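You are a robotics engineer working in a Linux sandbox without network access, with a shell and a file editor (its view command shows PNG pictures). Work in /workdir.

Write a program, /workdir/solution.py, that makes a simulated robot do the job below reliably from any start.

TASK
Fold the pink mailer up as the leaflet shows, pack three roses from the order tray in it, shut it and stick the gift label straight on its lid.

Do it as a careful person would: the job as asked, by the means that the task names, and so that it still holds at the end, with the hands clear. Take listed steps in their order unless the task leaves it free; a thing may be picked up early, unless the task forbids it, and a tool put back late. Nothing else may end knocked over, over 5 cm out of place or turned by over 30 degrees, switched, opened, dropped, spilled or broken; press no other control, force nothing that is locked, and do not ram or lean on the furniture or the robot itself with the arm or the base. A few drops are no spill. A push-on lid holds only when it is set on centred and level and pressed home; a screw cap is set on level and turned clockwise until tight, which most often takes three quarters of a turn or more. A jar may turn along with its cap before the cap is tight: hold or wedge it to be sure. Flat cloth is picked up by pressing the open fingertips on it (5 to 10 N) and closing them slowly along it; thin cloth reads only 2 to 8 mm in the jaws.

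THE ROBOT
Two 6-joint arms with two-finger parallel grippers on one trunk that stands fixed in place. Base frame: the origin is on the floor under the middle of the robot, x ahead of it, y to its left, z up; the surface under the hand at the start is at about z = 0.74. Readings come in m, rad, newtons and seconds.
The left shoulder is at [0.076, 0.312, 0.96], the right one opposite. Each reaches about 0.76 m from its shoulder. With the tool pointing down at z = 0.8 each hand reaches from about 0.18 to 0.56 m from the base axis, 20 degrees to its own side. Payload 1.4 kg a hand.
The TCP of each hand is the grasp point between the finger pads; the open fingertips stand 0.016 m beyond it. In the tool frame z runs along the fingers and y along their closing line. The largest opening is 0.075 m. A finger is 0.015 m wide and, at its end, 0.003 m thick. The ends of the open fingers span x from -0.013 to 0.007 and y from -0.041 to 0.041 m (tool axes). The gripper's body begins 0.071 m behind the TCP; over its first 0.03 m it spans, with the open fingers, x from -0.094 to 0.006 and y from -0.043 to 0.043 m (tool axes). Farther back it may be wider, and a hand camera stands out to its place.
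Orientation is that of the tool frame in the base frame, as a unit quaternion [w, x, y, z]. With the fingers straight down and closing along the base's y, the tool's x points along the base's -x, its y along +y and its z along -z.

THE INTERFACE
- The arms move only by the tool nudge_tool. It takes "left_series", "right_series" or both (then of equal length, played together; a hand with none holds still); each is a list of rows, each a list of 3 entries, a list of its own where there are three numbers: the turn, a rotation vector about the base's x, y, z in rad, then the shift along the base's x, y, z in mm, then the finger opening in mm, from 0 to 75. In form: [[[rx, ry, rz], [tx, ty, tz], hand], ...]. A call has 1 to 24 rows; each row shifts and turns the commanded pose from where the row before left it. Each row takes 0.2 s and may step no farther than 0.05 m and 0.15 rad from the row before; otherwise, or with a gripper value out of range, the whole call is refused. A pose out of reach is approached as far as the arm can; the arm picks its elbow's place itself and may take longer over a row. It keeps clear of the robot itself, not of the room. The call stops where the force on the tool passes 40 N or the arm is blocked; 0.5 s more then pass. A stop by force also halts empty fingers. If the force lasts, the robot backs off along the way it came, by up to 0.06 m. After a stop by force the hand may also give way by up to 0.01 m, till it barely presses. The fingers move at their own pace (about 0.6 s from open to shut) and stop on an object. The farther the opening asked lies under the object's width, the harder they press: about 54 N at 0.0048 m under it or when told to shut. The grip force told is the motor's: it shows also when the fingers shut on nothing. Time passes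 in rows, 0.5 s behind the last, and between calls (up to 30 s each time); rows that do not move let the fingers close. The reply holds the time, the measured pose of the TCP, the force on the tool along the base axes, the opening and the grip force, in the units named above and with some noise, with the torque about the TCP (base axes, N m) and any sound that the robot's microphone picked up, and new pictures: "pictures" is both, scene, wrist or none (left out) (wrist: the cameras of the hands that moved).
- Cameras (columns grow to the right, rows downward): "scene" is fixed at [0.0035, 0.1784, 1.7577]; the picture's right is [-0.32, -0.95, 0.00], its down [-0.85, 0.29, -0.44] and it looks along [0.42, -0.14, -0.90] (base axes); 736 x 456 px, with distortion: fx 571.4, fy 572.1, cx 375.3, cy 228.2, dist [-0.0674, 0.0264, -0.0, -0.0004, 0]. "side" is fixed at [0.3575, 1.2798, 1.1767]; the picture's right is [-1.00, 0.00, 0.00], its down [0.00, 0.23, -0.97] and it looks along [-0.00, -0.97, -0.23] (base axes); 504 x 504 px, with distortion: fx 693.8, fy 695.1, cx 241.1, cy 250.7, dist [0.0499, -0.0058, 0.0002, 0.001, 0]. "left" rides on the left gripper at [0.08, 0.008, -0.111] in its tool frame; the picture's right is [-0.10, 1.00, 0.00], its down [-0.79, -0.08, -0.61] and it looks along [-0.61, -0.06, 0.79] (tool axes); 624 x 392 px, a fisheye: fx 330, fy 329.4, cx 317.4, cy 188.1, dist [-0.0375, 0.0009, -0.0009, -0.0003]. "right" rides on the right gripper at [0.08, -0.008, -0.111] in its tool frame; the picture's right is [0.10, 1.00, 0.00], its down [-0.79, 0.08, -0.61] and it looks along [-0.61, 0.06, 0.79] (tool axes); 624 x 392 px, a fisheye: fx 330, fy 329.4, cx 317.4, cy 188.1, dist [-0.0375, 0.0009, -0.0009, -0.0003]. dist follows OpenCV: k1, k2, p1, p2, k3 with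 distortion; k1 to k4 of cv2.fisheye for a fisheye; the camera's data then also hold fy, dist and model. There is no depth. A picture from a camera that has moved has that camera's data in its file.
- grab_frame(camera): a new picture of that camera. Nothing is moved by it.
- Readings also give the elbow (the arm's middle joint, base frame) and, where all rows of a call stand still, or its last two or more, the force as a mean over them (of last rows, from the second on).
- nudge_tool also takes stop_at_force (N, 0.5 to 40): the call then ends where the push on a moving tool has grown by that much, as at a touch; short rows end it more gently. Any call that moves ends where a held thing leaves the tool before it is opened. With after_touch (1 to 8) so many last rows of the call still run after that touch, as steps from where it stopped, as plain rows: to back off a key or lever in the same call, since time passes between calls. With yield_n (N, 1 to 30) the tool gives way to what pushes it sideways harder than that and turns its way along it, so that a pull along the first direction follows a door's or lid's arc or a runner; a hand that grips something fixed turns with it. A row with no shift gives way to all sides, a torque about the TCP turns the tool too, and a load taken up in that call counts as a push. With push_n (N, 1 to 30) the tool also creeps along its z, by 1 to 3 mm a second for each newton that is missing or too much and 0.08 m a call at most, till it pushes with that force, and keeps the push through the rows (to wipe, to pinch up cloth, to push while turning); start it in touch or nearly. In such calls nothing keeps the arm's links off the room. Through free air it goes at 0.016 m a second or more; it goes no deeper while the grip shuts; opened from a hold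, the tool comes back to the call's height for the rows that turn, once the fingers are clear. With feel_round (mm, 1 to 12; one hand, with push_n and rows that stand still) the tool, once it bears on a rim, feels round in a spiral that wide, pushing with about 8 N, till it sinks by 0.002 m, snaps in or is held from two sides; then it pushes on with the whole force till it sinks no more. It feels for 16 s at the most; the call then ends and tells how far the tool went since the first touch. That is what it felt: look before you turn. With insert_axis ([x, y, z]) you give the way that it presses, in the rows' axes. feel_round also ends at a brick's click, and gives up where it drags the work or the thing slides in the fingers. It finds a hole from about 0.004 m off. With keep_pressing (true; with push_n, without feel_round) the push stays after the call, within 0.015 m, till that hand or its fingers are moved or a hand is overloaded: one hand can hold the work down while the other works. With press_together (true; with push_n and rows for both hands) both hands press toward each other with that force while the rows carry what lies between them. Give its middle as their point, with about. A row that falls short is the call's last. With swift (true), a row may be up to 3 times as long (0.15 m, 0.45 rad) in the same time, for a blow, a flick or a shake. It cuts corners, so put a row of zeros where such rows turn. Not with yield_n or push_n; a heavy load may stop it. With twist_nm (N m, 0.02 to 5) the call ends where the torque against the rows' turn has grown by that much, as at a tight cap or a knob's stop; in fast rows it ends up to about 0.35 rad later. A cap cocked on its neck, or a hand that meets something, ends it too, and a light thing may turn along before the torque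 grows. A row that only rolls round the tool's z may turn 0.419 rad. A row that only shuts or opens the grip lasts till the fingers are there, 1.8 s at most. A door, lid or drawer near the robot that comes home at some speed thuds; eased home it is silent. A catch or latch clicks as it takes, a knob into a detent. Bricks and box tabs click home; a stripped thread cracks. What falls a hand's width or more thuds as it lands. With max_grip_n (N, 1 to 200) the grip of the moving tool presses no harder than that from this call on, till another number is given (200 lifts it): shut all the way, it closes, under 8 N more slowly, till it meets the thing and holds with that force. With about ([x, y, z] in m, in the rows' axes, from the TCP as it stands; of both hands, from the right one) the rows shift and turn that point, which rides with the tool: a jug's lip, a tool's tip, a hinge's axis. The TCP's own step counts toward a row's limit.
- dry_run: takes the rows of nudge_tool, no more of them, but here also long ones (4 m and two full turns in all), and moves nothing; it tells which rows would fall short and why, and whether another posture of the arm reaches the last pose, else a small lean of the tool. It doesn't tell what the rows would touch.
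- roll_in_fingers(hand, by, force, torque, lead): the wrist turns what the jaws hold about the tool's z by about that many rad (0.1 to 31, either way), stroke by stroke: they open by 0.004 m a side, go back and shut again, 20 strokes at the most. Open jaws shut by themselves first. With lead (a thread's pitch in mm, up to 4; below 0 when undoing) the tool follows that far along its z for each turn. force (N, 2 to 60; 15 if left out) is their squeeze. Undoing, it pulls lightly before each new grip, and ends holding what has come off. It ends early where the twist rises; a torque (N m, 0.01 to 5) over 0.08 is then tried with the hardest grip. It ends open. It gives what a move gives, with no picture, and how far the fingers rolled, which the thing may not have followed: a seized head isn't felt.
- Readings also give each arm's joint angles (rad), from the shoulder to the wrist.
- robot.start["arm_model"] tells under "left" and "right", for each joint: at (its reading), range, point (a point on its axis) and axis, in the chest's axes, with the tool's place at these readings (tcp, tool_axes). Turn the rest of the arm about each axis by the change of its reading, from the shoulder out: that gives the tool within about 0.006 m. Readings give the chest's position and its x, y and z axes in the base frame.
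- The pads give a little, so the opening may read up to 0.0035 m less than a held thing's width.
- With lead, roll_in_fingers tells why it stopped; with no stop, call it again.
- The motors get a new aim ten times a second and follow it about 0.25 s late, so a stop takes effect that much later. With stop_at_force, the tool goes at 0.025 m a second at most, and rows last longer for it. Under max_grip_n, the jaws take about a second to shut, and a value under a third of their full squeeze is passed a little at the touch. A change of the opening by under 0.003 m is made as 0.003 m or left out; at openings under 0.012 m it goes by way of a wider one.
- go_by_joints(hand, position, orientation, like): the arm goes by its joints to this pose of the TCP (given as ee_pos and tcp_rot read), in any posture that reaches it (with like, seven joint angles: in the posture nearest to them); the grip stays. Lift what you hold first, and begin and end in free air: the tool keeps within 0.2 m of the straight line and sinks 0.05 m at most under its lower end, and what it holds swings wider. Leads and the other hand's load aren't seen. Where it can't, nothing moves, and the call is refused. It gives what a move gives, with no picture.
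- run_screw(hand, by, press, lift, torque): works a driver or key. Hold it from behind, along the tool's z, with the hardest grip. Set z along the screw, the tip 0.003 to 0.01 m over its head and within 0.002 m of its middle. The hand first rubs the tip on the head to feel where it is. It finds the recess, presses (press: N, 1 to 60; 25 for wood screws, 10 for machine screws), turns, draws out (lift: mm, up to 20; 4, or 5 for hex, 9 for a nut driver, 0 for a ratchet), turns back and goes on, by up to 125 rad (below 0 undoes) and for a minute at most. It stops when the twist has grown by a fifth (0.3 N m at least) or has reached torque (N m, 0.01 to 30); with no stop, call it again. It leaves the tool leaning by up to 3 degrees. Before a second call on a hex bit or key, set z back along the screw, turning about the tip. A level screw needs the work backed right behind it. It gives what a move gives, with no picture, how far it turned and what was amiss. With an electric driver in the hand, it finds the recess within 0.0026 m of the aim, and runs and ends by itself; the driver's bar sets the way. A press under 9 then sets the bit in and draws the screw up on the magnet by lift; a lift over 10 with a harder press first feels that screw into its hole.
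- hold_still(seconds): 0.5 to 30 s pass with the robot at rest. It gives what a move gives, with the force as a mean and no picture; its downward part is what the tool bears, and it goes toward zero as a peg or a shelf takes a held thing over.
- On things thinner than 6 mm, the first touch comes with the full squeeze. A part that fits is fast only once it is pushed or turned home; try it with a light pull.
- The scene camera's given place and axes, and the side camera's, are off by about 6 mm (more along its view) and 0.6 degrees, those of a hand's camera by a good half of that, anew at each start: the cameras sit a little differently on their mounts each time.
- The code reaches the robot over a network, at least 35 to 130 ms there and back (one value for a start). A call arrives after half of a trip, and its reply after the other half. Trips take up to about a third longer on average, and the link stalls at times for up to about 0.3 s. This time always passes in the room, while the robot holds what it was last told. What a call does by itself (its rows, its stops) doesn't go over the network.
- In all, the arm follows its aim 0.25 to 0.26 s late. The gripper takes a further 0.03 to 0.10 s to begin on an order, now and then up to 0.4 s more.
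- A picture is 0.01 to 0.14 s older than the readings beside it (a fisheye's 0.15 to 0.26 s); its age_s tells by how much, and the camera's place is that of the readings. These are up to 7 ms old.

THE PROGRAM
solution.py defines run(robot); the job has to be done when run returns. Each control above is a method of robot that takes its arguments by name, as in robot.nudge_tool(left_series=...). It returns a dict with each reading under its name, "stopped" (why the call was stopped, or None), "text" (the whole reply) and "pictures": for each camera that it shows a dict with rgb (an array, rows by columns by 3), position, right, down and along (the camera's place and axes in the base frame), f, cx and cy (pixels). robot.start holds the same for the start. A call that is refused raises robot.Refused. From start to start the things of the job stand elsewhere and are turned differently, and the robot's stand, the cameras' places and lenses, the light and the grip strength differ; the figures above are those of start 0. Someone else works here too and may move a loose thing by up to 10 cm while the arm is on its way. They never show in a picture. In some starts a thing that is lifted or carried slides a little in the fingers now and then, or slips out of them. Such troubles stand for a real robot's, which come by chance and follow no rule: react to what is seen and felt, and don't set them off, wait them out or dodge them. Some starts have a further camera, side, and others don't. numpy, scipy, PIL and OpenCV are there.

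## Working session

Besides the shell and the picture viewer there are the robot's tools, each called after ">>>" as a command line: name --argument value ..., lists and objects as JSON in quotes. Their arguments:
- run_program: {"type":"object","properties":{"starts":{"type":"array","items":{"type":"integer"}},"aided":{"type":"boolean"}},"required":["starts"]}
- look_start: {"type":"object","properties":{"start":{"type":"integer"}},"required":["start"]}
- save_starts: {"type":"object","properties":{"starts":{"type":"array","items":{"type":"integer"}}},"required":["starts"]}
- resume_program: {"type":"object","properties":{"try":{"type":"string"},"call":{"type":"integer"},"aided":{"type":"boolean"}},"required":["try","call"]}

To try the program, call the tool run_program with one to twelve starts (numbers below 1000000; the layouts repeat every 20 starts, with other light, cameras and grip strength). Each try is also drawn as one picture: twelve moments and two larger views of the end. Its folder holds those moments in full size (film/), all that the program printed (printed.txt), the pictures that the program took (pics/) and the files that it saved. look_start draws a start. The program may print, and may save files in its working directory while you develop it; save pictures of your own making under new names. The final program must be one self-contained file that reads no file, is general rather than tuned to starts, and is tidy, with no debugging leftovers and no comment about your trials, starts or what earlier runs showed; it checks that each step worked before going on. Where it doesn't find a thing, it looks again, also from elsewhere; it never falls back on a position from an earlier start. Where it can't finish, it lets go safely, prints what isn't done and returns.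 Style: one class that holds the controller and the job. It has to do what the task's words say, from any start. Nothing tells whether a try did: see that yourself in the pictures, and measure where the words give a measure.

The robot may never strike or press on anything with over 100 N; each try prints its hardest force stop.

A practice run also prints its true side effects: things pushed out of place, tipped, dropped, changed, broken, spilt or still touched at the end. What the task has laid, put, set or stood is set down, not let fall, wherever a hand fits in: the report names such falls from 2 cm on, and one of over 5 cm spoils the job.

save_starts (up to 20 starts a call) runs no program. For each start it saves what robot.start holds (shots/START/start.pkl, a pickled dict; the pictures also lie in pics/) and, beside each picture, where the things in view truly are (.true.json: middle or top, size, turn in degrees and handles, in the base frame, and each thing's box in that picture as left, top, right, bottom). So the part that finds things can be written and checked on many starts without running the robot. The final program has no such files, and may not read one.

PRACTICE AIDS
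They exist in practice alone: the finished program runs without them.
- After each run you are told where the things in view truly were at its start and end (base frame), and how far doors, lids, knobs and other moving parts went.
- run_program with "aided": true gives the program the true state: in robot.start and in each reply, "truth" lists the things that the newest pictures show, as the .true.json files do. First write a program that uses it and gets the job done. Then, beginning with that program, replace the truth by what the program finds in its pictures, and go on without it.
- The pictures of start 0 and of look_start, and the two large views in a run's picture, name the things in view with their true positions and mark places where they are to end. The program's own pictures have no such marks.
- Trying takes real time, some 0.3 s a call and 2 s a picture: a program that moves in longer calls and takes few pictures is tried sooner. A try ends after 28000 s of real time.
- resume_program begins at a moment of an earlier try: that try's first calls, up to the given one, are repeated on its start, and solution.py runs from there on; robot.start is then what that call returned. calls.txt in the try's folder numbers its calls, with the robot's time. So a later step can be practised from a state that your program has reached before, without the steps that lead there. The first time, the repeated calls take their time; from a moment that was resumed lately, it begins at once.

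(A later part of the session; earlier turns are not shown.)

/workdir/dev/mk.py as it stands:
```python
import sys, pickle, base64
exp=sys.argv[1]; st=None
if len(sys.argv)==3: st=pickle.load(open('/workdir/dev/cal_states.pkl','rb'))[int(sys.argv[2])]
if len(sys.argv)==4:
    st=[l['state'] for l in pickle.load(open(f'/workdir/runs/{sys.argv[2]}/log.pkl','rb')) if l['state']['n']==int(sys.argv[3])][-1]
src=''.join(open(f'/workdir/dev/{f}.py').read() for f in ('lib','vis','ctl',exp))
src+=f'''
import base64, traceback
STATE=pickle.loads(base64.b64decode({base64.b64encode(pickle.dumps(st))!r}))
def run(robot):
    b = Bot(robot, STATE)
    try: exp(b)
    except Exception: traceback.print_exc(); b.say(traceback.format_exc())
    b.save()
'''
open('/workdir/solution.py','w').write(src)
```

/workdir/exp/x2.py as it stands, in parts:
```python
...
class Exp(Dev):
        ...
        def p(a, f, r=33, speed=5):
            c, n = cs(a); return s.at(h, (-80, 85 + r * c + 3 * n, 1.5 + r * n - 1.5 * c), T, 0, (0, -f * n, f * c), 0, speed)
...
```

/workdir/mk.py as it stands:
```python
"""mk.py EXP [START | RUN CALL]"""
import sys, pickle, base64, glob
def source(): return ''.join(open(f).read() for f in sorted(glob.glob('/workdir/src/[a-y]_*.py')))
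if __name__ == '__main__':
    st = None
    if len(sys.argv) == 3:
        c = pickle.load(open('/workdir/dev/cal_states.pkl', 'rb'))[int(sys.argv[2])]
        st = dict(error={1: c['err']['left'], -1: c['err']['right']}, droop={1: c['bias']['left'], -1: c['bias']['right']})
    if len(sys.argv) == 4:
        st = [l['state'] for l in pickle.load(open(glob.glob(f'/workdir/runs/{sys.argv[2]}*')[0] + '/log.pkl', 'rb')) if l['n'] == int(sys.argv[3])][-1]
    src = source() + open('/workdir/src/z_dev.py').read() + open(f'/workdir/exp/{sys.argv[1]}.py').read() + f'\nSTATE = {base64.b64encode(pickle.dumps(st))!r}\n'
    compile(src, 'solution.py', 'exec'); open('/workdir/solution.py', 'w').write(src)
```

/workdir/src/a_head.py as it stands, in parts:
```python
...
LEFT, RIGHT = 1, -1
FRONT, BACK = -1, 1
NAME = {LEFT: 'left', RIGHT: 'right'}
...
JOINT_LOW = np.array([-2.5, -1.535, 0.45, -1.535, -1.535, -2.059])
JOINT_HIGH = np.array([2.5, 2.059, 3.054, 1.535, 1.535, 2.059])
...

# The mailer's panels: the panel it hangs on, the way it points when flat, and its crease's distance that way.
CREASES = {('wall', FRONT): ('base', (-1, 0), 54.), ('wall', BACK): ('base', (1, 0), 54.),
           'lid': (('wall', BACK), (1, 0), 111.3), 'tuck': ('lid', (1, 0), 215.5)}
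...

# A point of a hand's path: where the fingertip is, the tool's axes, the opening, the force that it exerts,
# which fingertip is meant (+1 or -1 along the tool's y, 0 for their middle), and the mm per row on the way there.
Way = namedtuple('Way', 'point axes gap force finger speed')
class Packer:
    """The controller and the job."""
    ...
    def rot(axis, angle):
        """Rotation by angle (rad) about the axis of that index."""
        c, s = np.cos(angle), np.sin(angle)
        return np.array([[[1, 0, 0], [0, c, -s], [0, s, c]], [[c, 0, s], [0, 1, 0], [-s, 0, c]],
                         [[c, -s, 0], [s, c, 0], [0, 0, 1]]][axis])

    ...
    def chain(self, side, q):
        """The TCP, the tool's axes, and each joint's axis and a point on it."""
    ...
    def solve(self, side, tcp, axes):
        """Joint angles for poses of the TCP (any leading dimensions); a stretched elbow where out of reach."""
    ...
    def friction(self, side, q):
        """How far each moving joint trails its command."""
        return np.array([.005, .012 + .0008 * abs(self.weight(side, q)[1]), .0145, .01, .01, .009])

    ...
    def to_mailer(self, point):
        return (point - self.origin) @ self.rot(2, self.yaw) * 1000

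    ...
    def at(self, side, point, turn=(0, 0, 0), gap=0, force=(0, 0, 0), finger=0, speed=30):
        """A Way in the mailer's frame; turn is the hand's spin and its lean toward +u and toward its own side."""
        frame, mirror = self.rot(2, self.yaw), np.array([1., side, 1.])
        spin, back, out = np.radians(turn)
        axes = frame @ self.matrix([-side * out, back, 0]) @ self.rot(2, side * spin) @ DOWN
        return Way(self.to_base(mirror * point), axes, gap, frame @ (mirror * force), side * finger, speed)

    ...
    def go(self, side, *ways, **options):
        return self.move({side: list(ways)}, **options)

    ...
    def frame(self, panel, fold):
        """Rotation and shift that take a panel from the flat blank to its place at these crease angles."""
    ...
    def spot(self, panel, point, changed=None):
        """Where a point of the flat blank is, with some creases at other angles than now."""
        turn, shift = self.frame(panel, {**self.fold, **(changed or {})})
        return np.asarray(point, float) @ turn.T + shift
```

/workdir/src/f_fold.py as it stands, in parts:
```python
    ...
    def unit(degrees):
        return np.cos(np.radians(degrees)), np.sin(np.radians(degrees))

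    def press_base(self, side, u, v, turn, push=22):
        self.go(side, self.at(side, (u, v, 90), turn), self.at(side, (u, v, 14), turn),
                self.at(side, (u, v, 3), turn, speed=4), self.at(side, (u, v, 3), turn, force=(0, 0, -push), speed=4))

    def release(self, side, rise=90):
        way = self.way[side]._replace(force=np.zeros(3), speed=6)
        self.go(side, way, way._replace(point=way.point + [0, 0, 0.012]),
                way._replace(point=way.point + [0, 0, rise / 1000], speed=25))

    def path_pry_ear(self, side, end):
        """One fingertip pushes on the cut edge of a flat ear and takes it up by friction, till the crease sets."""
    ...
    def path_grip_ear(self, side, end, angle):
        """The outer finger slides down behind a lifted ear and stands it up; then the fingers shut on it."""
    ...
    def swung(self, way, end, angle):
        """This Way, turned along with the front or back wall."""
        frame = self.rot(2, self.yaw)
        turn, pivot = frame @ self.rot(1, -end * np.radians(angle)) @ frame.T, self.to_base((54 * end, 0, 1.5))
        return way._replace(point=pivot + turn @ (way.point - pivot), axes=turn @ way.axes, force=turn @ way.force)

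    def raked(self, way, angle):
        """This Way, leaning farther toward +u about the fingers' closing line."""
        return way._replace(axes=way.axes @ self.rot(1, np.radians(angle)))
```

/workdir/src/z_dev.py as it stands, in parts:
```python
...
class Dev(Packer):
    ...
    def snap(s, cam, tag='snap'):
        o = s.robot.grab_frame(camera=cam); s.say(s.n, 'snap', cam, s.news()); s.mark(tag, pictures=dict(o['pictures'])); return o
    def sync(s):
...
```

```bash
cd /workdir && cat dev/vis.py && cat dev/e3.py dev/calib.py
```

```text
from scipy.optimize import least_squares
def cam_pose(pic): return np.array(pic['position'], float), Rot.from_matrix(np.array([pic['right'], pic['down'], pic['along']], float).T).as_matrix()
def project(pic, X):
    d = pic['dist']; x, y, z = X[..., 0], X[..., 1], X[..., 2]
    if pic['model'] == 'fisheye':
        r = np.hypot(x, y) + 1e-12; t = np.arctan2(r, z); t2 = t * t
        k = t * (1 + t2 * (d[0] + t2 * (d[1] + t2 * (d[2] + t2 * d[3])))) / r
        a, b = x * k, y * k
    else:
        a, b = x / z, y / z; r2 = a * a + b * b; k = 1 + r2 * (d[0] + r2 * (d[1] + r2 * d[4]))
        a, b = a * k + 2 * d[2] * a * b + d[3] * (r2 + 2 * a * a), b * k + d[2] * (r2 + 2 * b * b) + 2 * d[3] * a * b
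    return np.stack([pic['f'] * a + pic['cx'], pic['fy'] * b + pic['cy']], -1)
def true_pose(truth):
    T = {t['name']: t for t in truth}; m = T['pink mailer']
    K = {'front wall': (-54, 0), 'back wall': (54, 0), 'left outer wall': (0, 88.3), 'right outer wall': (0, -88.3)}
    if all(abs(t.get('now', 0)) < 2 for t in truth):
        K.update({'left inner wall': (0, 152.1), 'right inner wall': (0, -152.1), 'left wall top': (0, 145.3), 'right wall top': (0, -145.3), 'left front ear': (-83.3, 85), 'right front ear': (-83.3, -85), 'left back ear': (83.3, 85), 'right back ear': (83.3, -85), 'lid': (111.3, 0)})
    a = [(0, 0)]; b = [m['centre'][:2]]
    for k, v in K.items():
        if 'pink mailer ' + k in T: a.append(v); b.append(T['pink mailer ' + k]['pivot'][:2])
    a = np.array(a) / 1000 @ [1, 1j]; b = np.array(b) @ [1, 1j]
    y0 = rad(m['yaw'] + 90)
    y = np.angle(np.sum((b - b.mean()) * np.conj(a - a.mean())) + 0.003 * np.exp(1j * y0))
    c = b.mean() - a.mean() * np.exp(1j * y)
    return np.array([c.real, c.imag, 0.74]), y
HALF = [(-110.7, 11), (-110.7, 85), (-109, 85.1), (-107, 110), (-92, 134.5), (-60, 134.5), (-55, 134.6), (-55, 145.3), (-51, 145.4), (-51, 152), (-48.5, 207), (48.5, 207), (51, 152), (51, 145.4), (55, 145.3), (55, 134.6), (60, 134.5), (92, 134.5), (107, 110), (109, 85),
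        (114, 82), (121, 96), (136, 111), (158, 125), (192, 125), (207, 78), (215.5, 77.5), (215.6, 73), (247, 72), (256, 69), (263, 62), (266.5, 52), (266.5, 0)]
def samples(poly, step, closed=False):
    P = np.array(poly, float); Q = np.roll(P, -1, 0)
    if not closed: P, Q = P[:-1], Q[:-1]
    X, N = [], []
    for a, b in zip(P, Q):
        L = np.linalg.norm(b - a)
        if L < 7: continue
        t = (b - a) / L
        for s in np.linspace(3, L - 3, max(1, int(L / step))): X.append(a + t * s); N.append([-t[1], t[0]])
    return np.array(X), np.array(N)
def flat_model(step=4):
    X, N = samples(HALF, step)
    for s in (1, -1):
        for u in (20, 24, 28, 32, 36):
            X = np.vstack([X, [s * u, 79.2], [s * u, 83.8]]); N = np.vstack([N, [0, 1], [0, -1]])
    X = np.vstack([X, X * [1, -1]]); N = np.vstack([N, N * [1, -1]])
    return np.c_[X / 1000, np.full(len(X), 0.0025)], np.c_[N, np.zeros(len(N))]
def find_edges(pic, uv, n, reach):
    im = pic['rgb'].astype(np.float32); H, W = im.shape[:2]
    t = np.arange(-reach - 3, reach + 3.01, 0.5)
    g = (uv[:, None] + n[:, None] * t[None, :, None]).astype(np.float32)
    c = cv2.remap(im, g[..., 0], g[..., 1], cv2.INTER_LINEAR, borderMode=cv2.BORDER_REPLICATE)
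    f = c[..., 0] + c[..., 2] - 2 * c[..., 1]; s = c.sum(-1) + 20
    d = (f[:, 3:-9] + f[:, 4:-8] + f[:, 5:-7] - f[:, 7:-5] - f[:, 8:-4] - f[:, 9:-3]) / 3
    r = f / s
    ok = (r[:, :-12] > 0.08) & (r[:, :-12] < 0.35) & (s[:, 12:] > 0.33 * s[:, :-12])
    sc = d / s[:, :-12] * ok
    i = np.clip(np.argmax(sc * (1 - 0.3 * np.abs(t[6:-6]) / reach), 1), 1, sc.shape[1] - 2); k = np.arange(len(uv))
    a, b, e = d[k, i - 1], d[k, i], d[k, i + 1]
    off = t[6:-6][i] + 0.5 * np.clip(0.5 * (a - e) / np.minimum(a - 2 * b + e, -1e-6), -1, 1)
    q = uv + n * off[:, None]
    return q, (sc[k, i] > 0.035) & (q[:, 0] > 3) & (q[:, 0] < W - 4) & (q[:, 1] > 3) & (q[:, 1] < H - 4)
def fit_flat(pic, p, R, reaches=(40, 30, 20, 12, 6, 3, 3)):
    X, N = flat_model()
    for reach in reaches:
        uv = project(pic, (X - p) @ R); tv = project(pic, (X + 1e-4 * np.cross([0, 0, 1], N) - p) @ R) - uv
        n = tv[:, ::-1] * [1, -1]; n /= np.linalg.norm(n, axis=1)[:, None]
        n *= np.sign(np.sum(n * (project(pic, (X + 1e-4 * N - p) @ R) - uv), 1))[:, None]
        q, ok = find_edges(pic, uv, n, reach)
        if pic['model'] == 'fisheye': ok &= ~((q[:, 1] > 140) & (np.abs(q[:, 0] - 317) < 12 + (q[:, 1] - 140) * 0.7)) & (q[:, 1] < 300)
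        f = lambda x: np.sum((project(pic, (X[ok] - p - x[:3]) @ rm(x[3:]) @ R) - q[ok]) * n[ok], 1)
        s = least_squares(f, np.zeros(6), loss='cauchy', f_scale=reach / 5, x_scale=[1, 1, 1, 4, 4, 4])
        p = p + s.x[:3]; R = rm(s.x[3:]) @ R
    return p, R, ok.sum(), np.median(np.abs(s.fun))
def run(robot):
    b = Bot(robot); A = np.array
    m = [t for t in robot.start['truth'] if t['name'] == 'pink mailer'][0]; c = A(m['centre'])
    rng = np.random.default_rng(1)
    park = {'left': (A([0.28, 0.42, 0.97]), R0, 0), 'right': (A([0.28, -0.42, 0.97]), R0, 0)}
    b.go(**park)
    for h in ('right', 'left'):
        P = []
        while len(P) < 20:
            R = Rz(rng.uniform(-3, 3)) @ Ry(rng.uniform(-0.4, 0.6)) @ Rx(rng.uniform(-0.6, 0.6)) @ R0
            look = R @ A([-0.3, 0, 0.95])
            cam = c + rng.uniform(-0.05, 0.05, 3) * [1, 1, 0] - look * rng.uniform(0.2, 0.36)
            p = cam - R @ A([0.08, 0, -0.111])
            W = p - R @ TOOL
            if margin(h, p, R) < 0.12 or p[2] < 0.82 or max(p[0], W[0], cam[0]) > c[0] + 0.13 or min(p[0], W[0], cam[0]) < 0.2: continue
            P.append((p, R, ik(h, p, R)))
        q = joints(h, b.o[h + '_joint angles'])
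        while P:
            i = int(np.argmin([np.abs(x[2] - q).max() for x in P])); p, R, q1 = P.pop(i)
            b.go(**{h: [(*fk(h, q + (q1 - q) * t), 0) for t in (0.33, 0.66, 1)]}, hold=4, pictures='wrist', tag='cal')
            q = q1
        q1 = ik(h, *park[h][:2])
        b.go(**{h: [(*fk(h, q + (q1 - q) * t), 0) for t in (0.33, 0.66, 1)]})
    b.grab('scene')
    b.save()
exec(open('dev/lib.py').read()); exec(open('dev/vis.py').read()); exec(open('dev/ctl.py').read())
D=pickle.load(open('tmp/cal.pkl','rb')); out={}
for (r,h),L in D.items():
    Q=np.array([l['q'] for l in L]);E=np.array([l['qc']-l['q'] for l in L])[1:];dq=np.diff(Q,axis=0); bias=[]
    for j in range(6):
        k=np.abs(dq[:,j])>0.03; bias.append(np.linalg.lstsq(np.c_[np.sign(dq[k,j]),np.ones(k.sum())],E[k,j])[0][1])
    bias=np.array(bias)*[0,1,1,.7,0,0]
    L=[l for l in L if l['e']<0.5 and l['n']>100]
    def res(x):
        o=[]
        for l in L:
            P,RR=true_cam(h,l['q'],np.clip((l['qc']-l['q']-bias)/band(h,l['q']),-1,1),x)
            o.append(np.r_[(P+RR[:,2]*.2-l['p']-l['R'][:,2]*.2)/.0004,deg(rv(RR@l['R'].T))/.1])
        return np.r_[np.ravel(o),(x-E0)/ESD]
    s=least_squares(res,E0,x_scale=ESD); print(r,h,np.std(s.fun[:-35]),np.round(s.x*1000,1).tolist())
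    d=out.setdefault(r,dict(err={},bias={})); d['err'][h]=s.x; d['bias'][h]=bias
pickle.dump(out,open('dev/cal_states.pkl','wb'))
```

View /workdir/runs/019_start5/film.png

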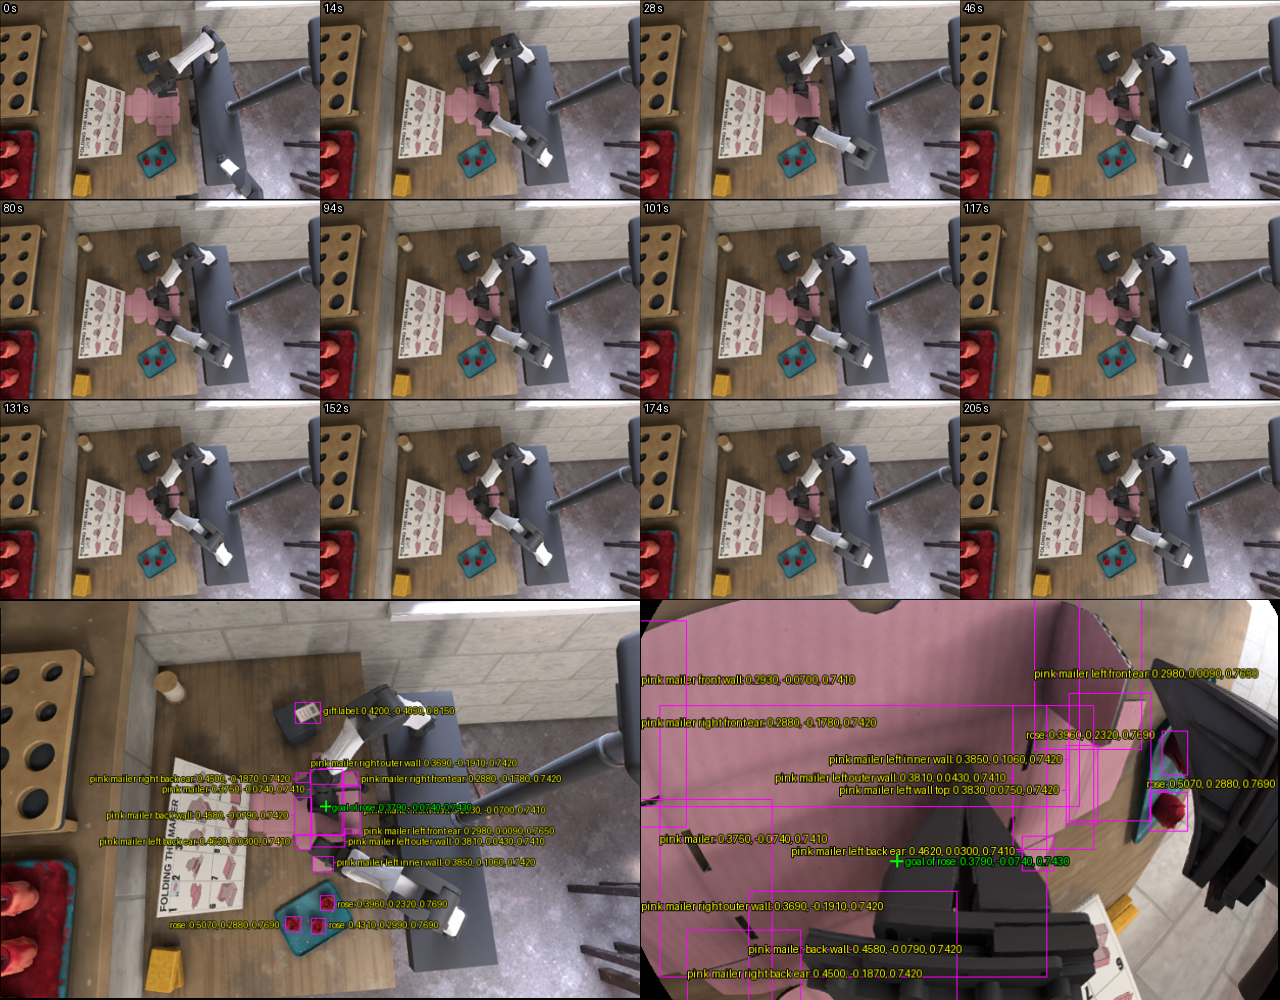

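```bash
cd /workdir && python3 - <<'EOF'
import re
s=open('src/a_head.py').read()
s=s.replace('''
# The mailer's panels:''','''# The hand as balls (x, y, height over the fingertips, radius; mm): one finger, with its pad at y = 0, and the rest.
FINGER = np.vstack([np.linspace((3, 1.5, 2, 2), (-7, 13, 66, 13), 8), np.linspace((-3, 1.5, 2, 2), (-38, 8, 42, 8), 7),
                    [(-55, 10, 55, 10), (-76, 13, 70, 13)]])
HAND = np.array([*product((-81, -56, -32, -7), (-30, 0, 30), (88,), (13,)), *product((-44,), (0,), (125, 155, 190), (32,)),
                 (85, 0, 130, 21), (50, 0, 135, 12), (20, 0, 135, 12)])
TRUNK = (np.array([-0.1, 0., 0.4]), 0., np.array([0.26, 0.45, 0.445]))

# The mailer's panels:''',1)
open('src/a_head.py','w').write(s)
EOF
cat > src/b_room.py <<'EOF'

    # ------------------------------------------------------------------ room to move

    def posture(self, side, way):
        """The joint angles for a Way, and by how many mm (or half degrees) it is within reach."""
        tcp = way.point - way.axes @ [0, way.finger * way.gap / 2000, 0.016]
        q = self.solve(side, tcp, way.axes)
        miss = np.linalg.norm(self.chain(side, q)[0] - tcp)
        read = q - self.error[side][:6]
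        return q, 115 * min((read - JOINT_LOW).min(), (JOINT_HIGH - read).min()) - 1000 * miss

    def balls(self, side, q, gap):
        """Middles and radii of balls that fill the fingers, the hand and the arm, in this order."""
        tcp, axes, axis, point = self.chain(side, q)
        finger = FINGER + [0, gap / 2, 0, 0]
        hand = np.vstack([finger, finger * [1, -1, 1, 1], HAND]) / 1000
        arm = np.vstack([point[4] + 0.065 * axis[4], np.linspace(point[3], point[2], 6)])
        return (np.vstack([tcp + (hand[:, :3] * [1, 1, -1] + [0, 0, 0.016]) @ axes.T, arm]),
                np.r_[hand[:, 3], [0.038] * len(arm)])

    @staticmethod
    def off_block(points, half):
        """Distances of points from a block about the origin; negative inside."""
        beyond = np.abs(points) - half
        return np.linalg.norm(np.maximum(beyond, 0), axis=-1) + np.minimum(beyond.max(-1), 0)

    def off_thing(self, balls, thing):
        middle, yaw, half = thing
        return 1000 * (self.off_block((balls[0] - middle) @ self.rot(2, yaw), half) - balls[1]).min()

    def off_panel(self, balls, panel, fold):
        turn, shift = self.frame(panel, fold)
        low, high = np.r_[OUTLINE[panel].min(0), 0], np.r_[OUTLINE[panel].max(0), 3]
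        points = (self.to_mailer(balls[0]) - shift) @ turn
        return (self.off_block(points - (low + high) / 2, (high - low) / 2) - 1000 * balls[1]).min()

    @staticmethod
    def apart(a, b):
        return 1000 * (np.linalg.norm(a[0][:, None] - b[0], axis=2) - a[1][:, None] - b[1]).min()
EOF
python3 - <<'EOF'
s=open('/workdir/src/a_head.py').read()
s=s.replace('''
# A point of a hand's path''','''# Their outlines on the flat blank: the left halves of the middle panels, and the panels on the left.
HALVES = {'base': [(-54, 88.3), (54, 88.3)], ('wall', BACK): [(54, 85), (111.3, 85)],
          ('wall', FRONT): [(-101, 4), (-110.7, 11), (-110.7, 85), (-54, 85)], 'lid': [(111.3, 76.4), (215.5, 76.4)],
          'tuck': [(215.5, 73), (247, 72), (256, 69), (263, 62), (266.5, 52)]}
OUTLINE = {panel: np.array(half + [(u, -v) for u, v in half[::-1]]) for panel, half in HALVES.items()}
for _side in (LEFT, RIGHT):
    _ear = [(56.5, 85), (60, 134.5), (92, 134.5), (107, 110), (109, 85)]
    for _panel, _corners in {('ear', BACK): _ear, ('ear', FRONT): [(-u, v) for u, v in _ear[::-1]],
                             ('outer',): [(-55, 88.3), (-55, 145.3), (55, 145.3), (55, 88.3)],
                             ('top',): [(-51, 145.3), (-51, 152.1), (51, 152.1), (51, 145.3)],
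                             ('inner',): [(-51, 152.1), (-48.5, 207), (48.5, 207), (51, 152.1)],
                             ('wing',): [(113, 76.4), (121, 96), (136, 111), (158, 125), (192, 125), (207, 76.4)]}.items():
        OUTLINE[(*_panel, _side)] = np.array(_corners[::_side]) * [1., _side]

# A point of a hand's path''',1)
open('/workdir/src/a_head.py','w').write(s)
EOF
cat > off.py <<'EOF'
"""offline helpers: from off import *"""
import sys, pickle, json, glob, io
sys.path.insert(0, '/workdir')
import mk
exec(mk.source(), globals())
np.set_printoptions(precision=1, suppress=True, linewidth=200)
class Fake:
    class Refused(Exception): pass
    def __init__(s, n): s.start = pickle.load(open(f'/workdir/shots/{n}/start.pkl', 'rb'))
def bot(x=.35, y=0, yaw=0, n=5):
    b = Packer(Fake(n)); b.origin = np.array([x, y, .74]); b.yaw = np.radians(yaw); return b
def setfold(b, **kw):
    for k in CREASES:
        n = k if isinstance(k, str) else k[0]
        if n == 'wall': n = 'front' if k[1] == FRONT else 'back'
        if n in kw: b.fold[k] = kw[n]
def chk(b, tag, ways, fold=None, lim=12):
    B = {}; out = tag
    for h, w in ways.items():
        q, m = b.posture(h, w); B[h] = b.balls(h, q, w.gap)
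        far = np.linalg.norm(B[h][0] - w.point, axis=1) > 0.008; F = (B[h][0][far], B[h][1][far])
        near = {(k if isinstance(k, str) else k[0] + ''.join('+' if x > 0 else '-' for x in k[1:])): round(d) for k in CREASES if (d := b.off_panel(F, k, {**b.fold, **(fold or {})})) < lim}
        out += f' | {NAME[h][0]} reach={m:.0f} trunk={b.off_thing(B[h], TRUNK):.0f} table={1000 * (F[0][:, 2] - F[1] - .74).min():.0f} q={np.round(np.degrees(q)).astype(int).tolist()} {near}'
    if len(B) == 2: out += f' | apart={b.apart(B[1], B[-1]):.0f}'
    print(out.replace(', ', ',').replace("'", '').replace(': ', ':'))
EOF
python3 - <<'EOF'
import sys; sys.path.insert(0,'/workdir')
from off import *
b=bot(.375,-.074)
for d,tl,tr in ((150,(0,0,0),(0,0,0)),(80,(0,0,20),(0,0,0)),(50,(0,0,25),(0,0,0)),(20,(0,0,45),(0,0,0)),(0,(0,0,25),(0,0,25)),(80,(0,0,0),(0,0,20)),(175,(0,0,0),(-90,0,0))):
    chk(b,str(d),{1:b.at(1,(0,d/2,20),tl),-1:b.at(-1,(0,d/2,20),tr)})
EOF
```

```text
150 | l reach=69 trunk=117 table=26 q=[-40,54,72,53,0,40] {} | r reach=96 trunk=117 table=26 q=[23,39,101,40,0,-23] {} | apart=8
80 | l reach=111 trunk=114 table=24 q=[-37,49,86,33,-16,39] {} | r reach=92 trunk=117 table=26 q=[27,42,96,42,0,-27] {} | apart=-1
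50 | l reach=121 trunk=113 table=24 q=[-37,49,88,28,-20,40] {} | r reach=90 trunk=117 table=26 q=[29,43,94,43,0,-29] {} | apart=-18
20 | l reach=104 trunk=109 table=21 q=[-33,49,101,2,-36,43] {} | r reach=87 trunk=117 table=26 q=[31,44,91,45,0,-31] {} | apart=5
0 | l reach=114 trunk=113 table=24 q=[-40,52,82,29,-19,42] {} | r reach=127 trunk=113 table=24 q=[23,39,106,25,23,-25] {} | apart=-6
80 | l reach=58 trunk=117 table=26 q=[-43,60,61,59,0,43] {} | r reach=119 trunk=114 table=24 q=[19,37,107,29,19,-20] {} | apart=2
175 | l reach=72 trunk=117 table=26 q=[-39,53,76,52,0,39] {} | r reach=103 trunk=172 table=26 q=[30,35,109,37,0,60] {} | apart=-6
```

```bash
cd /workdir && cat >> src/f_fold.py <<'EOF'

    def on_wall(self, side, end, angle, gap=0, height=25, v=45, push=0, speed=10):
        """The Way at which the fingers straddle the front or back wall, standing at this angle."""
        way = self.at(side, (54 * end, v, height), (-90, 0, 35), gap, speed=speed)
        return self.swung(way, end, angle - 90)._replace(force=np.array([0., 0., -push]))

    def path_pry_side(self, side):
        """One fingertip pushes on the cut edge of a flat side flap and takes it up by friction."""
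        def edge(angle, push, lift, off=0.):
            bend = min(10, angle / 2)
            _, v, z = self.spot(('inner', LEFT), (0, 207 + off, 0),
                                {('outer', LEFT): angle, ('top', LEFT): bend, ('inner', LEFT): bend})
            c, s = self.unit(angle + bend)
            return self.at(side, (0, v, z), (0, 0, 10), 50, (0, -push * c - lift * s, lift * c - push * s), 1, 5)
        return [self.at(side, (0, 215, 90), (0, 0, 10), 50, finger=1), self.at(side, (0, 215, 12), (0, 0, 10), 50, finger=1),
                edge(0, 0, -2, 8), *(edge(0, push, -2) for push in (1, 2, 3.5, 5, 6.5, 7, 7)),
                *(edge(angle, 7 - angle / 20, min(1.8, angle / 7)) for angle in (2, 4, 7, 10, 15, 20, 30, 40, 50, 60)),
                edge(50, 1, 1), edge(30, 0, 0, 12)]

    def path_roll(self, side, back=-20, u=-10):
        """The shut fingers raise a lifted side flap and roll it over; they open, straddle it and pinch it home."""
        def pad(v, z, out, gap, force=(0, 0), speed=8):
            return self.at(side, (u, v, z), (0, back, out), gap, (0, *force), -1, speed)
        path = [pad(215, 110, 30, 0, speed=30), pad(205, 45, 30, 0, speed=20)]
        for angle in (30, 45, 60, 75, 88):
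            c, s = self.unit(angle)
            path.append(pad(88.3 + 98 * c + 3 * s, 98 * s, 30 - angle / 6, 0, (-2 * s, 2 * c)))
        for angle in range(0, 100, 15):
            c, s = self.unit(angle)
            path.append(pad(86 - 36 * s + 6 * c, 60 + 36 * c + 3 * s, 15 - angle / 9, 56, (-5 * c - 2, -5 * s), 5))
        path += [pad(50, 45, 0, 56, (0, -5), 5), pad(52, 20, 0, 56, (2, -3), 5)]
        path += [pad(85 - gap / 2, 20, 0, gap, (0, -2), 5) for gap in (46, 38, 30, 22, 15, 0)]
        return path
EOF
cat > exp/x3.py <<'EOF'
class Exp(Dev):
    def exp(s):
        s.sync(); h = LEFT; o = RIGHT; w = FRONT; K = ('ear', w, h); W = ('wall', w)
        s.press_base(o, -30, 40, (0, 0, 33), 25)
        P = s.path_pry_ear(h, w); s.go(h, *P[:2]); s.snap('left'); s.go(h, *P[2:], tag='pry')
        P = s.path_grip_ear(h, w, s.true[K]); P = [s.raked(p, -20 * min(1, i / 4)) for i, p in enumerate(P)]
        s.go(h, *P, hold=3, tag='grip')
        s.go(h, *[s.swung(P[-1], w, a) for a in range(10, 85, 10)], tag='raise')
        s.release(o); s.sync(); a = s.true[W]
        s.go(o, s.on_wall(o, w, a, 40, 90, 70, speed=25), s.on_wall(o, w, a, 40), tag='straddle')
        s.go(o, s.on_wall(o, w, a, 0), hold=4, tag='grip')
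        g = s.way[h]; s.go(h, g._replace(gap=40, finger=0, force=np.zeros(3)), g._replace(gap=40, finger=0, force=np.zeros(3), point=g.point - 0.07 * g.axes[:, 2] + [0, .02, 0], speed=10), s.at(h, (0, 200, 120), (0, 0, 10), 50), tag='off')
        s.go(o, *[s.on_wall(o, w, b, push=15) for b in np.linspace(a, 90, 4)], tag='upright')
        s.snap('left'); s.sync()
        P = s.path_pry_side(h); s.go(h, *P[:2]); s.go(h, *P[2:-2], tag='pry'); s.go(h, *P[-2:], tag='free')
        s.sync(); P = s.path_roll(h)
        for a, b in ((0, 2), (2, 7), (7, 10), (10, 14), (14, 16), (16, 19), (19, 22)):
            s.go(h, *P[a:b], tag='roll%d' % b); s.snap('right')
        s.go(h, P[-1]._replace(gap=40, finger=0), hold=3); s.release(h); s.snap('left')
        s.go(o, s.on_wall(o, w, 90), s.on_wall(o, w, 85, 40), hold=3); s.go(o, s.on_wall(o, w, 80, 40, 100, 80)); s.snap('right'); s.snap('left')
EOF
python3 mk.py x3 5 && python3 - <<'EOF'
import sys; sys.path.insert(0,'/workdir')
from off import *
b=bot(.375,-.074,-3)
P=b.path_grip_ear(1,-1,24); p=b.raked(P[-1],-20)
chk(b,'grip',{1:p,-1:b.at(-1,(-30,40,3),(0,0,33))},lim=-99); print(p.axes[:,2]*100)
chk(b,'raised',{1:b.swung(p,-1,80),-1:b.on_wall(-1,-1,74,40)},lim=-99)
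for i,w in enumerate(b.path_roll(1)):
    if i%3==0: chk(b,str(i),{1:w,-1:b.on_wall(-1,-1,90)},lim=-99)
EOF
```

```text
grip | l reach=78 trunk=-14 table=25 q=[-45,22,136,-6,-1,46] {} | r reach=104 trunk=74 table=6 q=[15,36,123,10,31,-21] {} | apart=140
[ 32.5 -33.9 -88.3]
raised | l reach=-93 trunk=131 table=0 q=[-27,99,14,119,-38,22] {} | r reach=42 trunk=81 table=16 q=[31,12,154,-19,21,55] {} | apart=128
0 | l reach=96 trunk=106 table=113 q=[-12,11,127,16,-26,15] {} | r reach=75 trunk=113 table=30 q=[24,19,138,6,31,58] {} | apart=224
3 | l reach=99 trunk=83 table=74 q=[-25,18,126,8,-13,26] {} | r reach=75 trunk=113 table=30 q=[24,19,138,6,31,58] {} | apart=165
6 | l reach=129 trunk=99 table=103 q=[-38,22,110,23,-1,35] {} | r reach=75 trunk=113 table=30 q=[24,19,138,6,31,58] {} | apart=100
9 | l reach=129 trunk=94 table=80 q=[-39,24,109,24,2,35] {} | r reach=75 trunk=113 table=30 q=[24,19,138,6,31,58] {} | apart=76
12 | l reach=123 trunk=82 table=65 q=[-43,30,103,27,8,39] {} | r reach=75 trunk=113 table=30 q=[24,19,138,6,31,58] {} | apart=47
15 | l reach=125 trunk=64 table=19 q=[-45,39,100,26,13,41] {} | r reach=75 trunk=113 table=30 q=[24,19,138,6,31,58] {} | apart=48
18 | l reach=127 trunk=65 table=19 q=[-45,38,101,25,13,40] {} | r reach=75 trunk=113 table=30 q=[24,19,138,6,31,58] {} | apart=53
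21 | l reach=127 trunk=65 table=26 q=[-45,38,101,25,13,40] {} | r reach=75 trunk=113 table=30 q=[24,19,138,6,31,58] {} | apart=53
```

```bash
cd /workdir && sed -i 's/for a in range(10, 85, 10)\]/for a in range(8, 60, 8)]/' exp/x3.py && python3 mk.py x3 5 && python3 - <<'EOF'
import sys; sys.path.insert(0,'/workdir')
from off import *
b=bot(.375,-.074,-3)
P=b.path_grip_ear(1,-1,24); p=b.raked(P[-1],-20)
for a in (40,50,56): chk(b,'raised',{1:b.swung(p,-1,a),-1:b.on_wall(-1,-1,a,40)},lim=-99)
EOF
```

```text
raised | l reach=77 trunk=118 table=41 q=[-32,47,91,49,-25,38] {} | r reach=-27 trunk=-8 table=-2 q=[50,51,173,-102,-9,59] {} | apart=123
raised | l reach=47 trunk=149 table=41 q=[-30,57,76,65,-30,35] {} | r reach=7 trunk=21 table=4 q=[44,29,171,-72,1,56] {} | apart=123
raised | l reach=27 trunk=157 table=36 q=[-29,64,65,74,-32,32] {} | r reach=14 trunk=40 table=7 q=[40,20,168,-56,6,55] {} | apart=123
```

>>> run_program --starts '[5]' --aided true

```text
start 5: the program ran to its end; ended at 85 s after 38 calls; force stops 0; side effects: none; picture: runs/020_start5/film.png
truly, at the start (base frame, m): pink mailer middle [0.375, -0.074, 0.741], turned -93.0 degrees; rose middle [0.431, 0.299, 0.769], turned -173.0 degrees; pink mailer inside top [0.379, -0.075, 0.743], turned -93.0 degrees; rose middle [0.396, 0.232, 0.769], turned 117.0 degrees; rose middle [0.507, 0.288, 0.769], turned -103.0 degrees; gift label middle [0.42, -0.405, 0.815], turned -66.0 degrees; pink mailer front wall middle [0.293, -0.07, 0.741], turned to -0.0 degrees (shut 90.0, open 0.0); pink mailer right front ear middle [0.288, -0.178, 0.741], turned to -0.0 degrees (shut 90.0, open 0.0); pink mailer right outer wall middle [0.369, -0.191, 0.741], turned to 0.0 degrees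 (shut 90.0, open 0.0); pink mailer right wall top middle [0.367, -0.223, 0.741], turned to -0.0 degrees (shut 90.0, open 0.0); pink mailer right inner wall middle [0.365, -0.254, 0.741], turned to -0.0 degrees (shut 90.0, open 0.0); pink mailer back wall middle [0.458, -0.079, 0.741], turned to -0.0 degrees (shut 90.0, open 0.0); pink mailer right back ear middle [0.45, -0.187, 0.741], turned to 0.0 degrees (shut 90.0, open 0.0); pink mailer left front ear middle [0.3, 0.038, 0.741], turned to -0.0 degrees (shut 90.0, open 0.0); pink mailer left outer wall middle [0.381, 0.043, 0.741], turned to 0.0 degrees (shut 90.0, open 0.0); pink mailer left wall top middle [0.383, 0.074, 0.741], turned to -0.0 degrees (shut 90.0, open 0.0)
truly, at the end (base frame, m): pink mailer middle [0.386, -0.096, 0.742], turned -93.0 degrees; rose middle [0.431, 0.299, 0.769], turned -173.0 degrees; pink mailer inside top [0.39, -0.097, 0.743], turned -93.0 degrees; rose middle [0.396, 0.232, 0.769], turned 117.0 degrees; rose middle [0.507, 0.288, 0.769], turned -103.0 degrees; gift label middle [0.42, -0.405, 0.815], turned -66.0 degrees; pink mailer right front ear middle [0.302, -0.201, 0.751], turned to 0.0 degrees (shut 90.0, open 0.0); pink mailer left front ear middle [0.317, 0.01, 0.765], turned to 38.9 degrees (shut 90.0, open 0.0); pink mailer right outer wall middle [0.381, -0.213, 0.742], turned to 0.6 degrees (shut 90.0, open 0.0); pink mailer left outer wall middle [0.392, 0.02, 0.742], turned to 0.0 degrees (shut 90.0, open 0.0); pink mailer front wall middle [0.306, -0.092, 0.751], turned to 20.0 degrees (shut 90.0, open 0.0); pink mailer right wall top middle [0.379, -0.245, 0.742], turned to 0.0 degrees (shut 90.0, open 0.0); pink mailer left wall top middle [0.394,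 0.052, 0.742], turned to -0.0 degrees (shut 90.0, open 0.0); pink mailer right inner wall middle [0.377, -0.276, 0.742], turned to 0.0 degrees (shut 90.0, open 0.0); pink mailer left back ear middle [0.473, 0.008, 0.742], turned to 0.0 degrees (shut 90.0, open 0.0); pink mailer left inner wall middle [0.395, 0.083, 0.742], turned to -0.0 degrees (shut 90.0, open 0.0)
truly, parts that move: pink mailer front wall turns from 90 (shut) to 0 (open) degrees: -0 at the start, -0 to 46.7 on the way, 20 at the end; pink mailer right front ear turns from 90 (shut) to 0 (open) degrees: -0 at the start, -0 to -0 on the way, 0 at the end; pink mailer right outer wall turns from 90 (shut) to 0 (open) degrees: 0 at the start, 0 to 1 on the way, 0.6 at the end; pink mailer right wall top turns from 90 (shut) to 0 (open) degrees: -0 at the start, -0 to -0 on the way, 0 at the end; pink mailer right inner wall turns from 90 (shut) to 0 (open) degrees: -0 at the start, -0 to -0 on the way, 0 at the end; pink mailer back wall turns from 90 (shut) to 0 (open) degrees: -0 at the start, -0 to 3.5 on the way, -0 at the end; pink mailer right back ear turns from 90 (shut) to 0 (open) degrees: 0 at the start, 0 to 1.2 on the way, 1.2 at the end; pink mailer left front ear turns from 90 (shut) to 0 (open) degrees: -0 at the start, -0 to 71.9 on the way, 38.9 at the end
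```

```bash
cd /workdir && ./lg
```

```text
/workdir/runs/020_start5
1  r [-32,-41,2] d=[-2,-1,-1] F=[-1,0,27] g=0.0 box=(0,0,0,0)
2  l [-82,146,12] d=[-4,4,0] F=[0,0,2] g=52.0 
3 snap left 
5 pry l [-83,141,33] d=[-5,1,-2] F=[3,-3,-1] g=52.0 lfe=24
   !! ["left hand out of reach, approached as far as the arm can: row 14 (row 14: the arm would meet the robot's body; short by 0.006 m and 0.052 rad)"]
6 grip l [-92,89,24] d=[-1,-3,4] F=[3,-1,-1] g=40.1 lfe=49
7 raise l [-64,93,42] d=[-4,0,0] F=[-8,3,-1] g=2.0 fw=47 lfe=72
8  r [-28,-38,92] d=[2,2,-1] F=[-1,-1,-3] g=0.0 box=(4,-7,1,4) bw=4 fw=44 lfe=69 row=1
   !! ["right hand out of reach, approached as far as the arm can: row 24 (row 24: the arm would meet the robot's body; short by 0.015 m and 0.052 rad)"]
9 straddle r [-60,-14,55] d=[11,31,37] F=[-2,2,10] g=37.6 box=(10,-3,-1,1) bw=0 fw=46 lfe=68
   !! ["right hand out of reach, approached as far as the arm can: row 1 (row 1: the arm would meet the robot's body; short by 0.021 m and 0.07 rad)"]
10 grip r [-61,-15,52] d=[10,30,34] F=[-2,1,9] g=30.3 box=(10,-4,-1,1)
11 off l [2,192,128] d=[2,-8,8] F=[4,-1,0] g=50.2 box=(11,-13,0,0) fw=21 lfe=39
   !! ["right hand out of reach, approached as far as the arm can: row 1 (row 1: the arm would meet the robot's body; short by 0.022 m and 0.087 rad)"]
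12 upright r [-70,-28,29] d=[-16,17,4] F=[0,1,1] g=0.0 
13 snap left 
14  l [3,208,20] d=[3,-7,8] F=[1,1,1] g=50.2 box=(0,0,0,0)
16 pry l [8,106,113] d=[8,-24,2] F=[-5,4,-2] g=50.2 
17 free l [2,177,90] d=[2,-10,6] F=[5,-2,0] g=50.2 
18 roll2 l [-7,199,53] d=[3,-6,8] F=[0,2,2] g=0.0 
19 snap right 
20 roll7 l [-1,72,114] d=[9,-22,16] F=[-4,3,0] g=0.0 
21 snap right 
22 roll10 l [-9,32,112] d=[1,-42,19] F=[-3,3,-1] g=55.6 
23 snap right 
24 roll14 l [-17,45,58] d=[-7,-5,-5] F=[-3,4,0] g=55.6 
25 snap right 
26 roll16 l [-21,71,14] d=[-11,19,-6] F=[0,0,2] g=55.6 
27 snap right 
28 roll19 l [-11,71,19] d=[-1,1,-1] F=[2,-4,-2] g=29.6 
29 snap right 
30 roll22 l [-11,86,19] d=[-1,1,-1] F=[4,-3,-1] g=0.0 
31 snap right 
32  l [-11,86,19] d=[-1,1,-1] F=[2,-3,-1] g=39.9 
33  l [-3,78,115] d=[7,-7,5] F=[0,1,-3] g=39.9 
34 snap left 
35  r [-60,-52,19] d=[-4,-7,-6] F=[2,1,-2] g=39.9 box=(-4,-1,-1,0) fw=20 rbe=1
36  r [-71,-88,94] d=[0,-8,-5] F=[-1,2,-2] g=39.9 
37 snap right 
38 snap left 
```

```bash
cd /workdir && cat >> src/f_fold.py <<'EOF'

    def path_pry_lid(self, side, back):
        """One fingertip pushes on the cut edge of a wing and takes the lid and the back wall up by friction."""
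        def edge(angle, push, lift, off=0., speed=5):
            fold = {('wall', BACK): angle, 'lid': min(8, angle / 2), ('wing', LEFT): min(25, angle)}
            c, s = self.unit(angle)
            return self.at(side, self.spot(('wing', LEFT), (172, 125 + off, 0), fold), (0, back, min(30, 10 + angle)), 50,
                           (-lift * s, -push, lift * c), 1, speed)
        above = [self.at(side, (172, 134, z), (0, back, 10), 50, finger=1) for z in (90, 12)]
        return [*above, edge(0, 0, -2, 9), *(edge(0, push, -2) for push in (1, 2, 3.5, 5, 6.5, 6.5)),
                *(edge(angle, max(3.5, 6.5 - angle / 12), min(2.7, angle / 5)) for angle in (2, 4, 7, 10, 14, 20, 28, 36, 45)),
                edge(35, 1, 1.5), edge(22, 0, 0, 15)]

    def path_turn_lid_over(self, side, back):
        """The shut fingers go under the lifted lid, swing it right over onto the base and press it down."""
        def tip(angle, radius, v, push, speed=10):
            c, s = self.unit(angle)
            share = np.clip(angle / 90, 0, 1)
            return self.at(side, (54 + radius * c + 3 * s, v, 3 + radius * s),
                           (0, back * (1 - share), np.interp(angle, (90, 170), (45, 25))), 0,
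                           (-push * s, -push * (1 - share), push * c), speed=speed)
        return [tip(60, 115, 160, 0, 30), tip(12, 115, 150, 0, 20), tip(12, 115, 100, 0), tip(25, 115, 70, 2),
                *(tip(angle, np.interp(angle, (90, 170), (115, 80)), 55, 3 + angle / 170) for angle in range(40, 175, 13)),
                tip(176, 80, 55, 8, 5)]
EOF
python3 - <<'EOF'
import sys; sys.path.insert(0,'/workdir')
from off import *
b=bot(.375,-.074,-3)
for back in (-15,-25):
  for i,w in enumerate(b.path_pry_lid(-1,back)):
    if i in(0,2,14,17): chk(b,str(i),{-1:w,1:b.at(1,(35,30,3),(0,-10,30))},lim=-99)
for i,w in enumerate(b.path_turn_lid_over(-1,-25)):
    if i%2==0 or i==1: chk(b,str(i),{-1:w,1:b.at(1,(-20,132,3),(0,0,35))},lim=-99)
for u,z in ((40,150),(160,90)): chk(b,'tip',{-1:b.at(-1,(u,60,z),(0,-30,45))},lim=-99)
EOF
```

```text
0 | r reach=81 trunk=258 table=96 q=[9,47,69,48,7,-13] {} | l reach=135 trunk=129 table=7 q=[-35,50,93,12,-20,36] {} | apart=131
2 | r reach=102 trunk=243 table=6 q=[9,54,77,32,7,-13] {} | l reach=135 trunk=129 table=7 q=[-35,50,93,12,-20,36] {} | apart=125
14 | r reach=112 trunk=231 table=67 q=[3,43,85,32,28,-11] {} | l reach=135 trunk=129 table=7 q=[-35,50,93,12,-20,36] {} | apart=125
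17 | r reach=109 trunk=207 table=106 q=[4,32,95,33,27,-12] {} | l reach=135 trunk=129 table=7 q=[-35,50,93,12,-20,36] {} | apart=116
0 | r reach=119 trunk=236 table=95 q=[10,37,87,29,4,-14] {} | l reach=135 trunk=129 table=7 q=[-35,50,93,12,-20,36] {} | apart=127
2 | r reach=136 trunk=227 table=5 q=[10,47,93,13,4,-14] {} | l reach=135 trunk=129 table=7 q=[-35,50,93,12,-20,36] {} | apart=121
14 | r reach=125 trunk=211 table=66 q=[4,36,101,13,26,-14] {} | l reach=135 trunk=129 table=7 q=[-35,50,93,12,-20,36] {} | apart=124
17 | r reach=126 trunk=184 table=105 q=[4,24,109,16,25,-14] {} | l reach=135 trunk=129 table=7 q=[-35,50,93,12,-20,36] {} | apart=115
0 | r reach=79 trunk=207 table=104 q=[-9,44,84,48,46,5] {} | l reach=110 trunk=100 table=6 q=[-22,42,111,14,-33,22] {} | apart=307
1 | r reach=85 trunk=227 table=28 q=[-8,51,91,15,46,-5] {} | l reach=110 trunk=100 table=6 q=[-22,42,111,14,-33,22] {} | apart=316
2 | r reach=90 trunk=229 table=28 q=[-2,50,94,7,43,-13] {} | l reach=110 trunk=100 table=6 q=[-22,42,111,14,-33,22] {} | apart=270
4 | r reach=92 trunk=224 table=78 q=[4,45,89,22,42,-16] {} | l reach=110 trunk=100 table=6 q=[-22,42,111,14,-33,22] {} | apart=213
6 | r reach=90 trunk=208 table=110 q=[4,40,90,34,43,-14] {} | l reach=110 trunk=100 table=6 q=[-22,42,111,14,-33,22] {} | apart=202
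8 | r reach=88 trunk=183 table=118 q=[5,35,97,40,44,-12] {} | l reach=110 trunk=100 table=6 q=[-22,42,111,14,-33,22] {} | apart=200
10 | r reach=102 trunk=139 table=96 q=[9,28,110,33,37,-15] {} | l reach=110 trunk=100 table=6 q=[-22,42,111,14,-33,22] {} | apart=198
12 | r reach=114 trunk=102 table=60 q=[13,27,118,25,30,-18] {} | l reach=110 trunk=100 table=6 q=[-22,42,111,14,-33,22] {} | apart=190
14 | r reach=111 trunk=83 table=21 q=[16,32,120,20,24,-21] {} | l reach=110 trunk=100 table=6 q=[-22,42,111,14,-33,22] {} | apart=183
tip | r reach=82 trunk=121 table=150 q=[7,7,134,-4,36,-24] {}
tip | r reach=100 trunk=216 table=90 q=[4,37,106,-5,38,-22] {}
```

```bash
cd /workdir && cat > exp/x4.py <<'EOF'
class Exp(Dev):
    def exp(s):
        s.sync(); h = RIGHT; o = LEFT; W = ('wall', BACK)
        s.go(h, s.at(h, (60, 180, 200)))
        s.press_base(o, 35, 30, (0, -10, 30), 25)
        P = s.path_pry_lid(h, -18); s.go(h, *P[:2]); s.snap('right'); s.go(h, *P[2:14], tag='pry'); s.snap('side'); s.go(h, *P[14:-2], tag='pry'); s.snap('side'); s.go(h, *P[-2:], tag='free'); s.snap('side')
        s.release(o, 40); s.snap('side'); s.press_base(o, -20, 132, (0, 0, 35), 25)
        P = s.path_turn_lid_over(h, -22)
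        for a, b in ((0, 3), (3, 6), (6, 9), (9, 13), (13, 20)):
            s.go(h, *P[a:b], tag='turn%d' % b); s.snap('side')
        s.go(h, *[p._replace(force=np.zeros(3), speed=20) for p in P[-2:7:-1]], s.at(h, (60, 180, 120), (0, 0, 45)), tag='back'); s.snap('side')
        s.release(o, 150); s.snap('side'); s.snap('scene')
EOF
python3 mk.py x4 5
```

```text
(no output)
```

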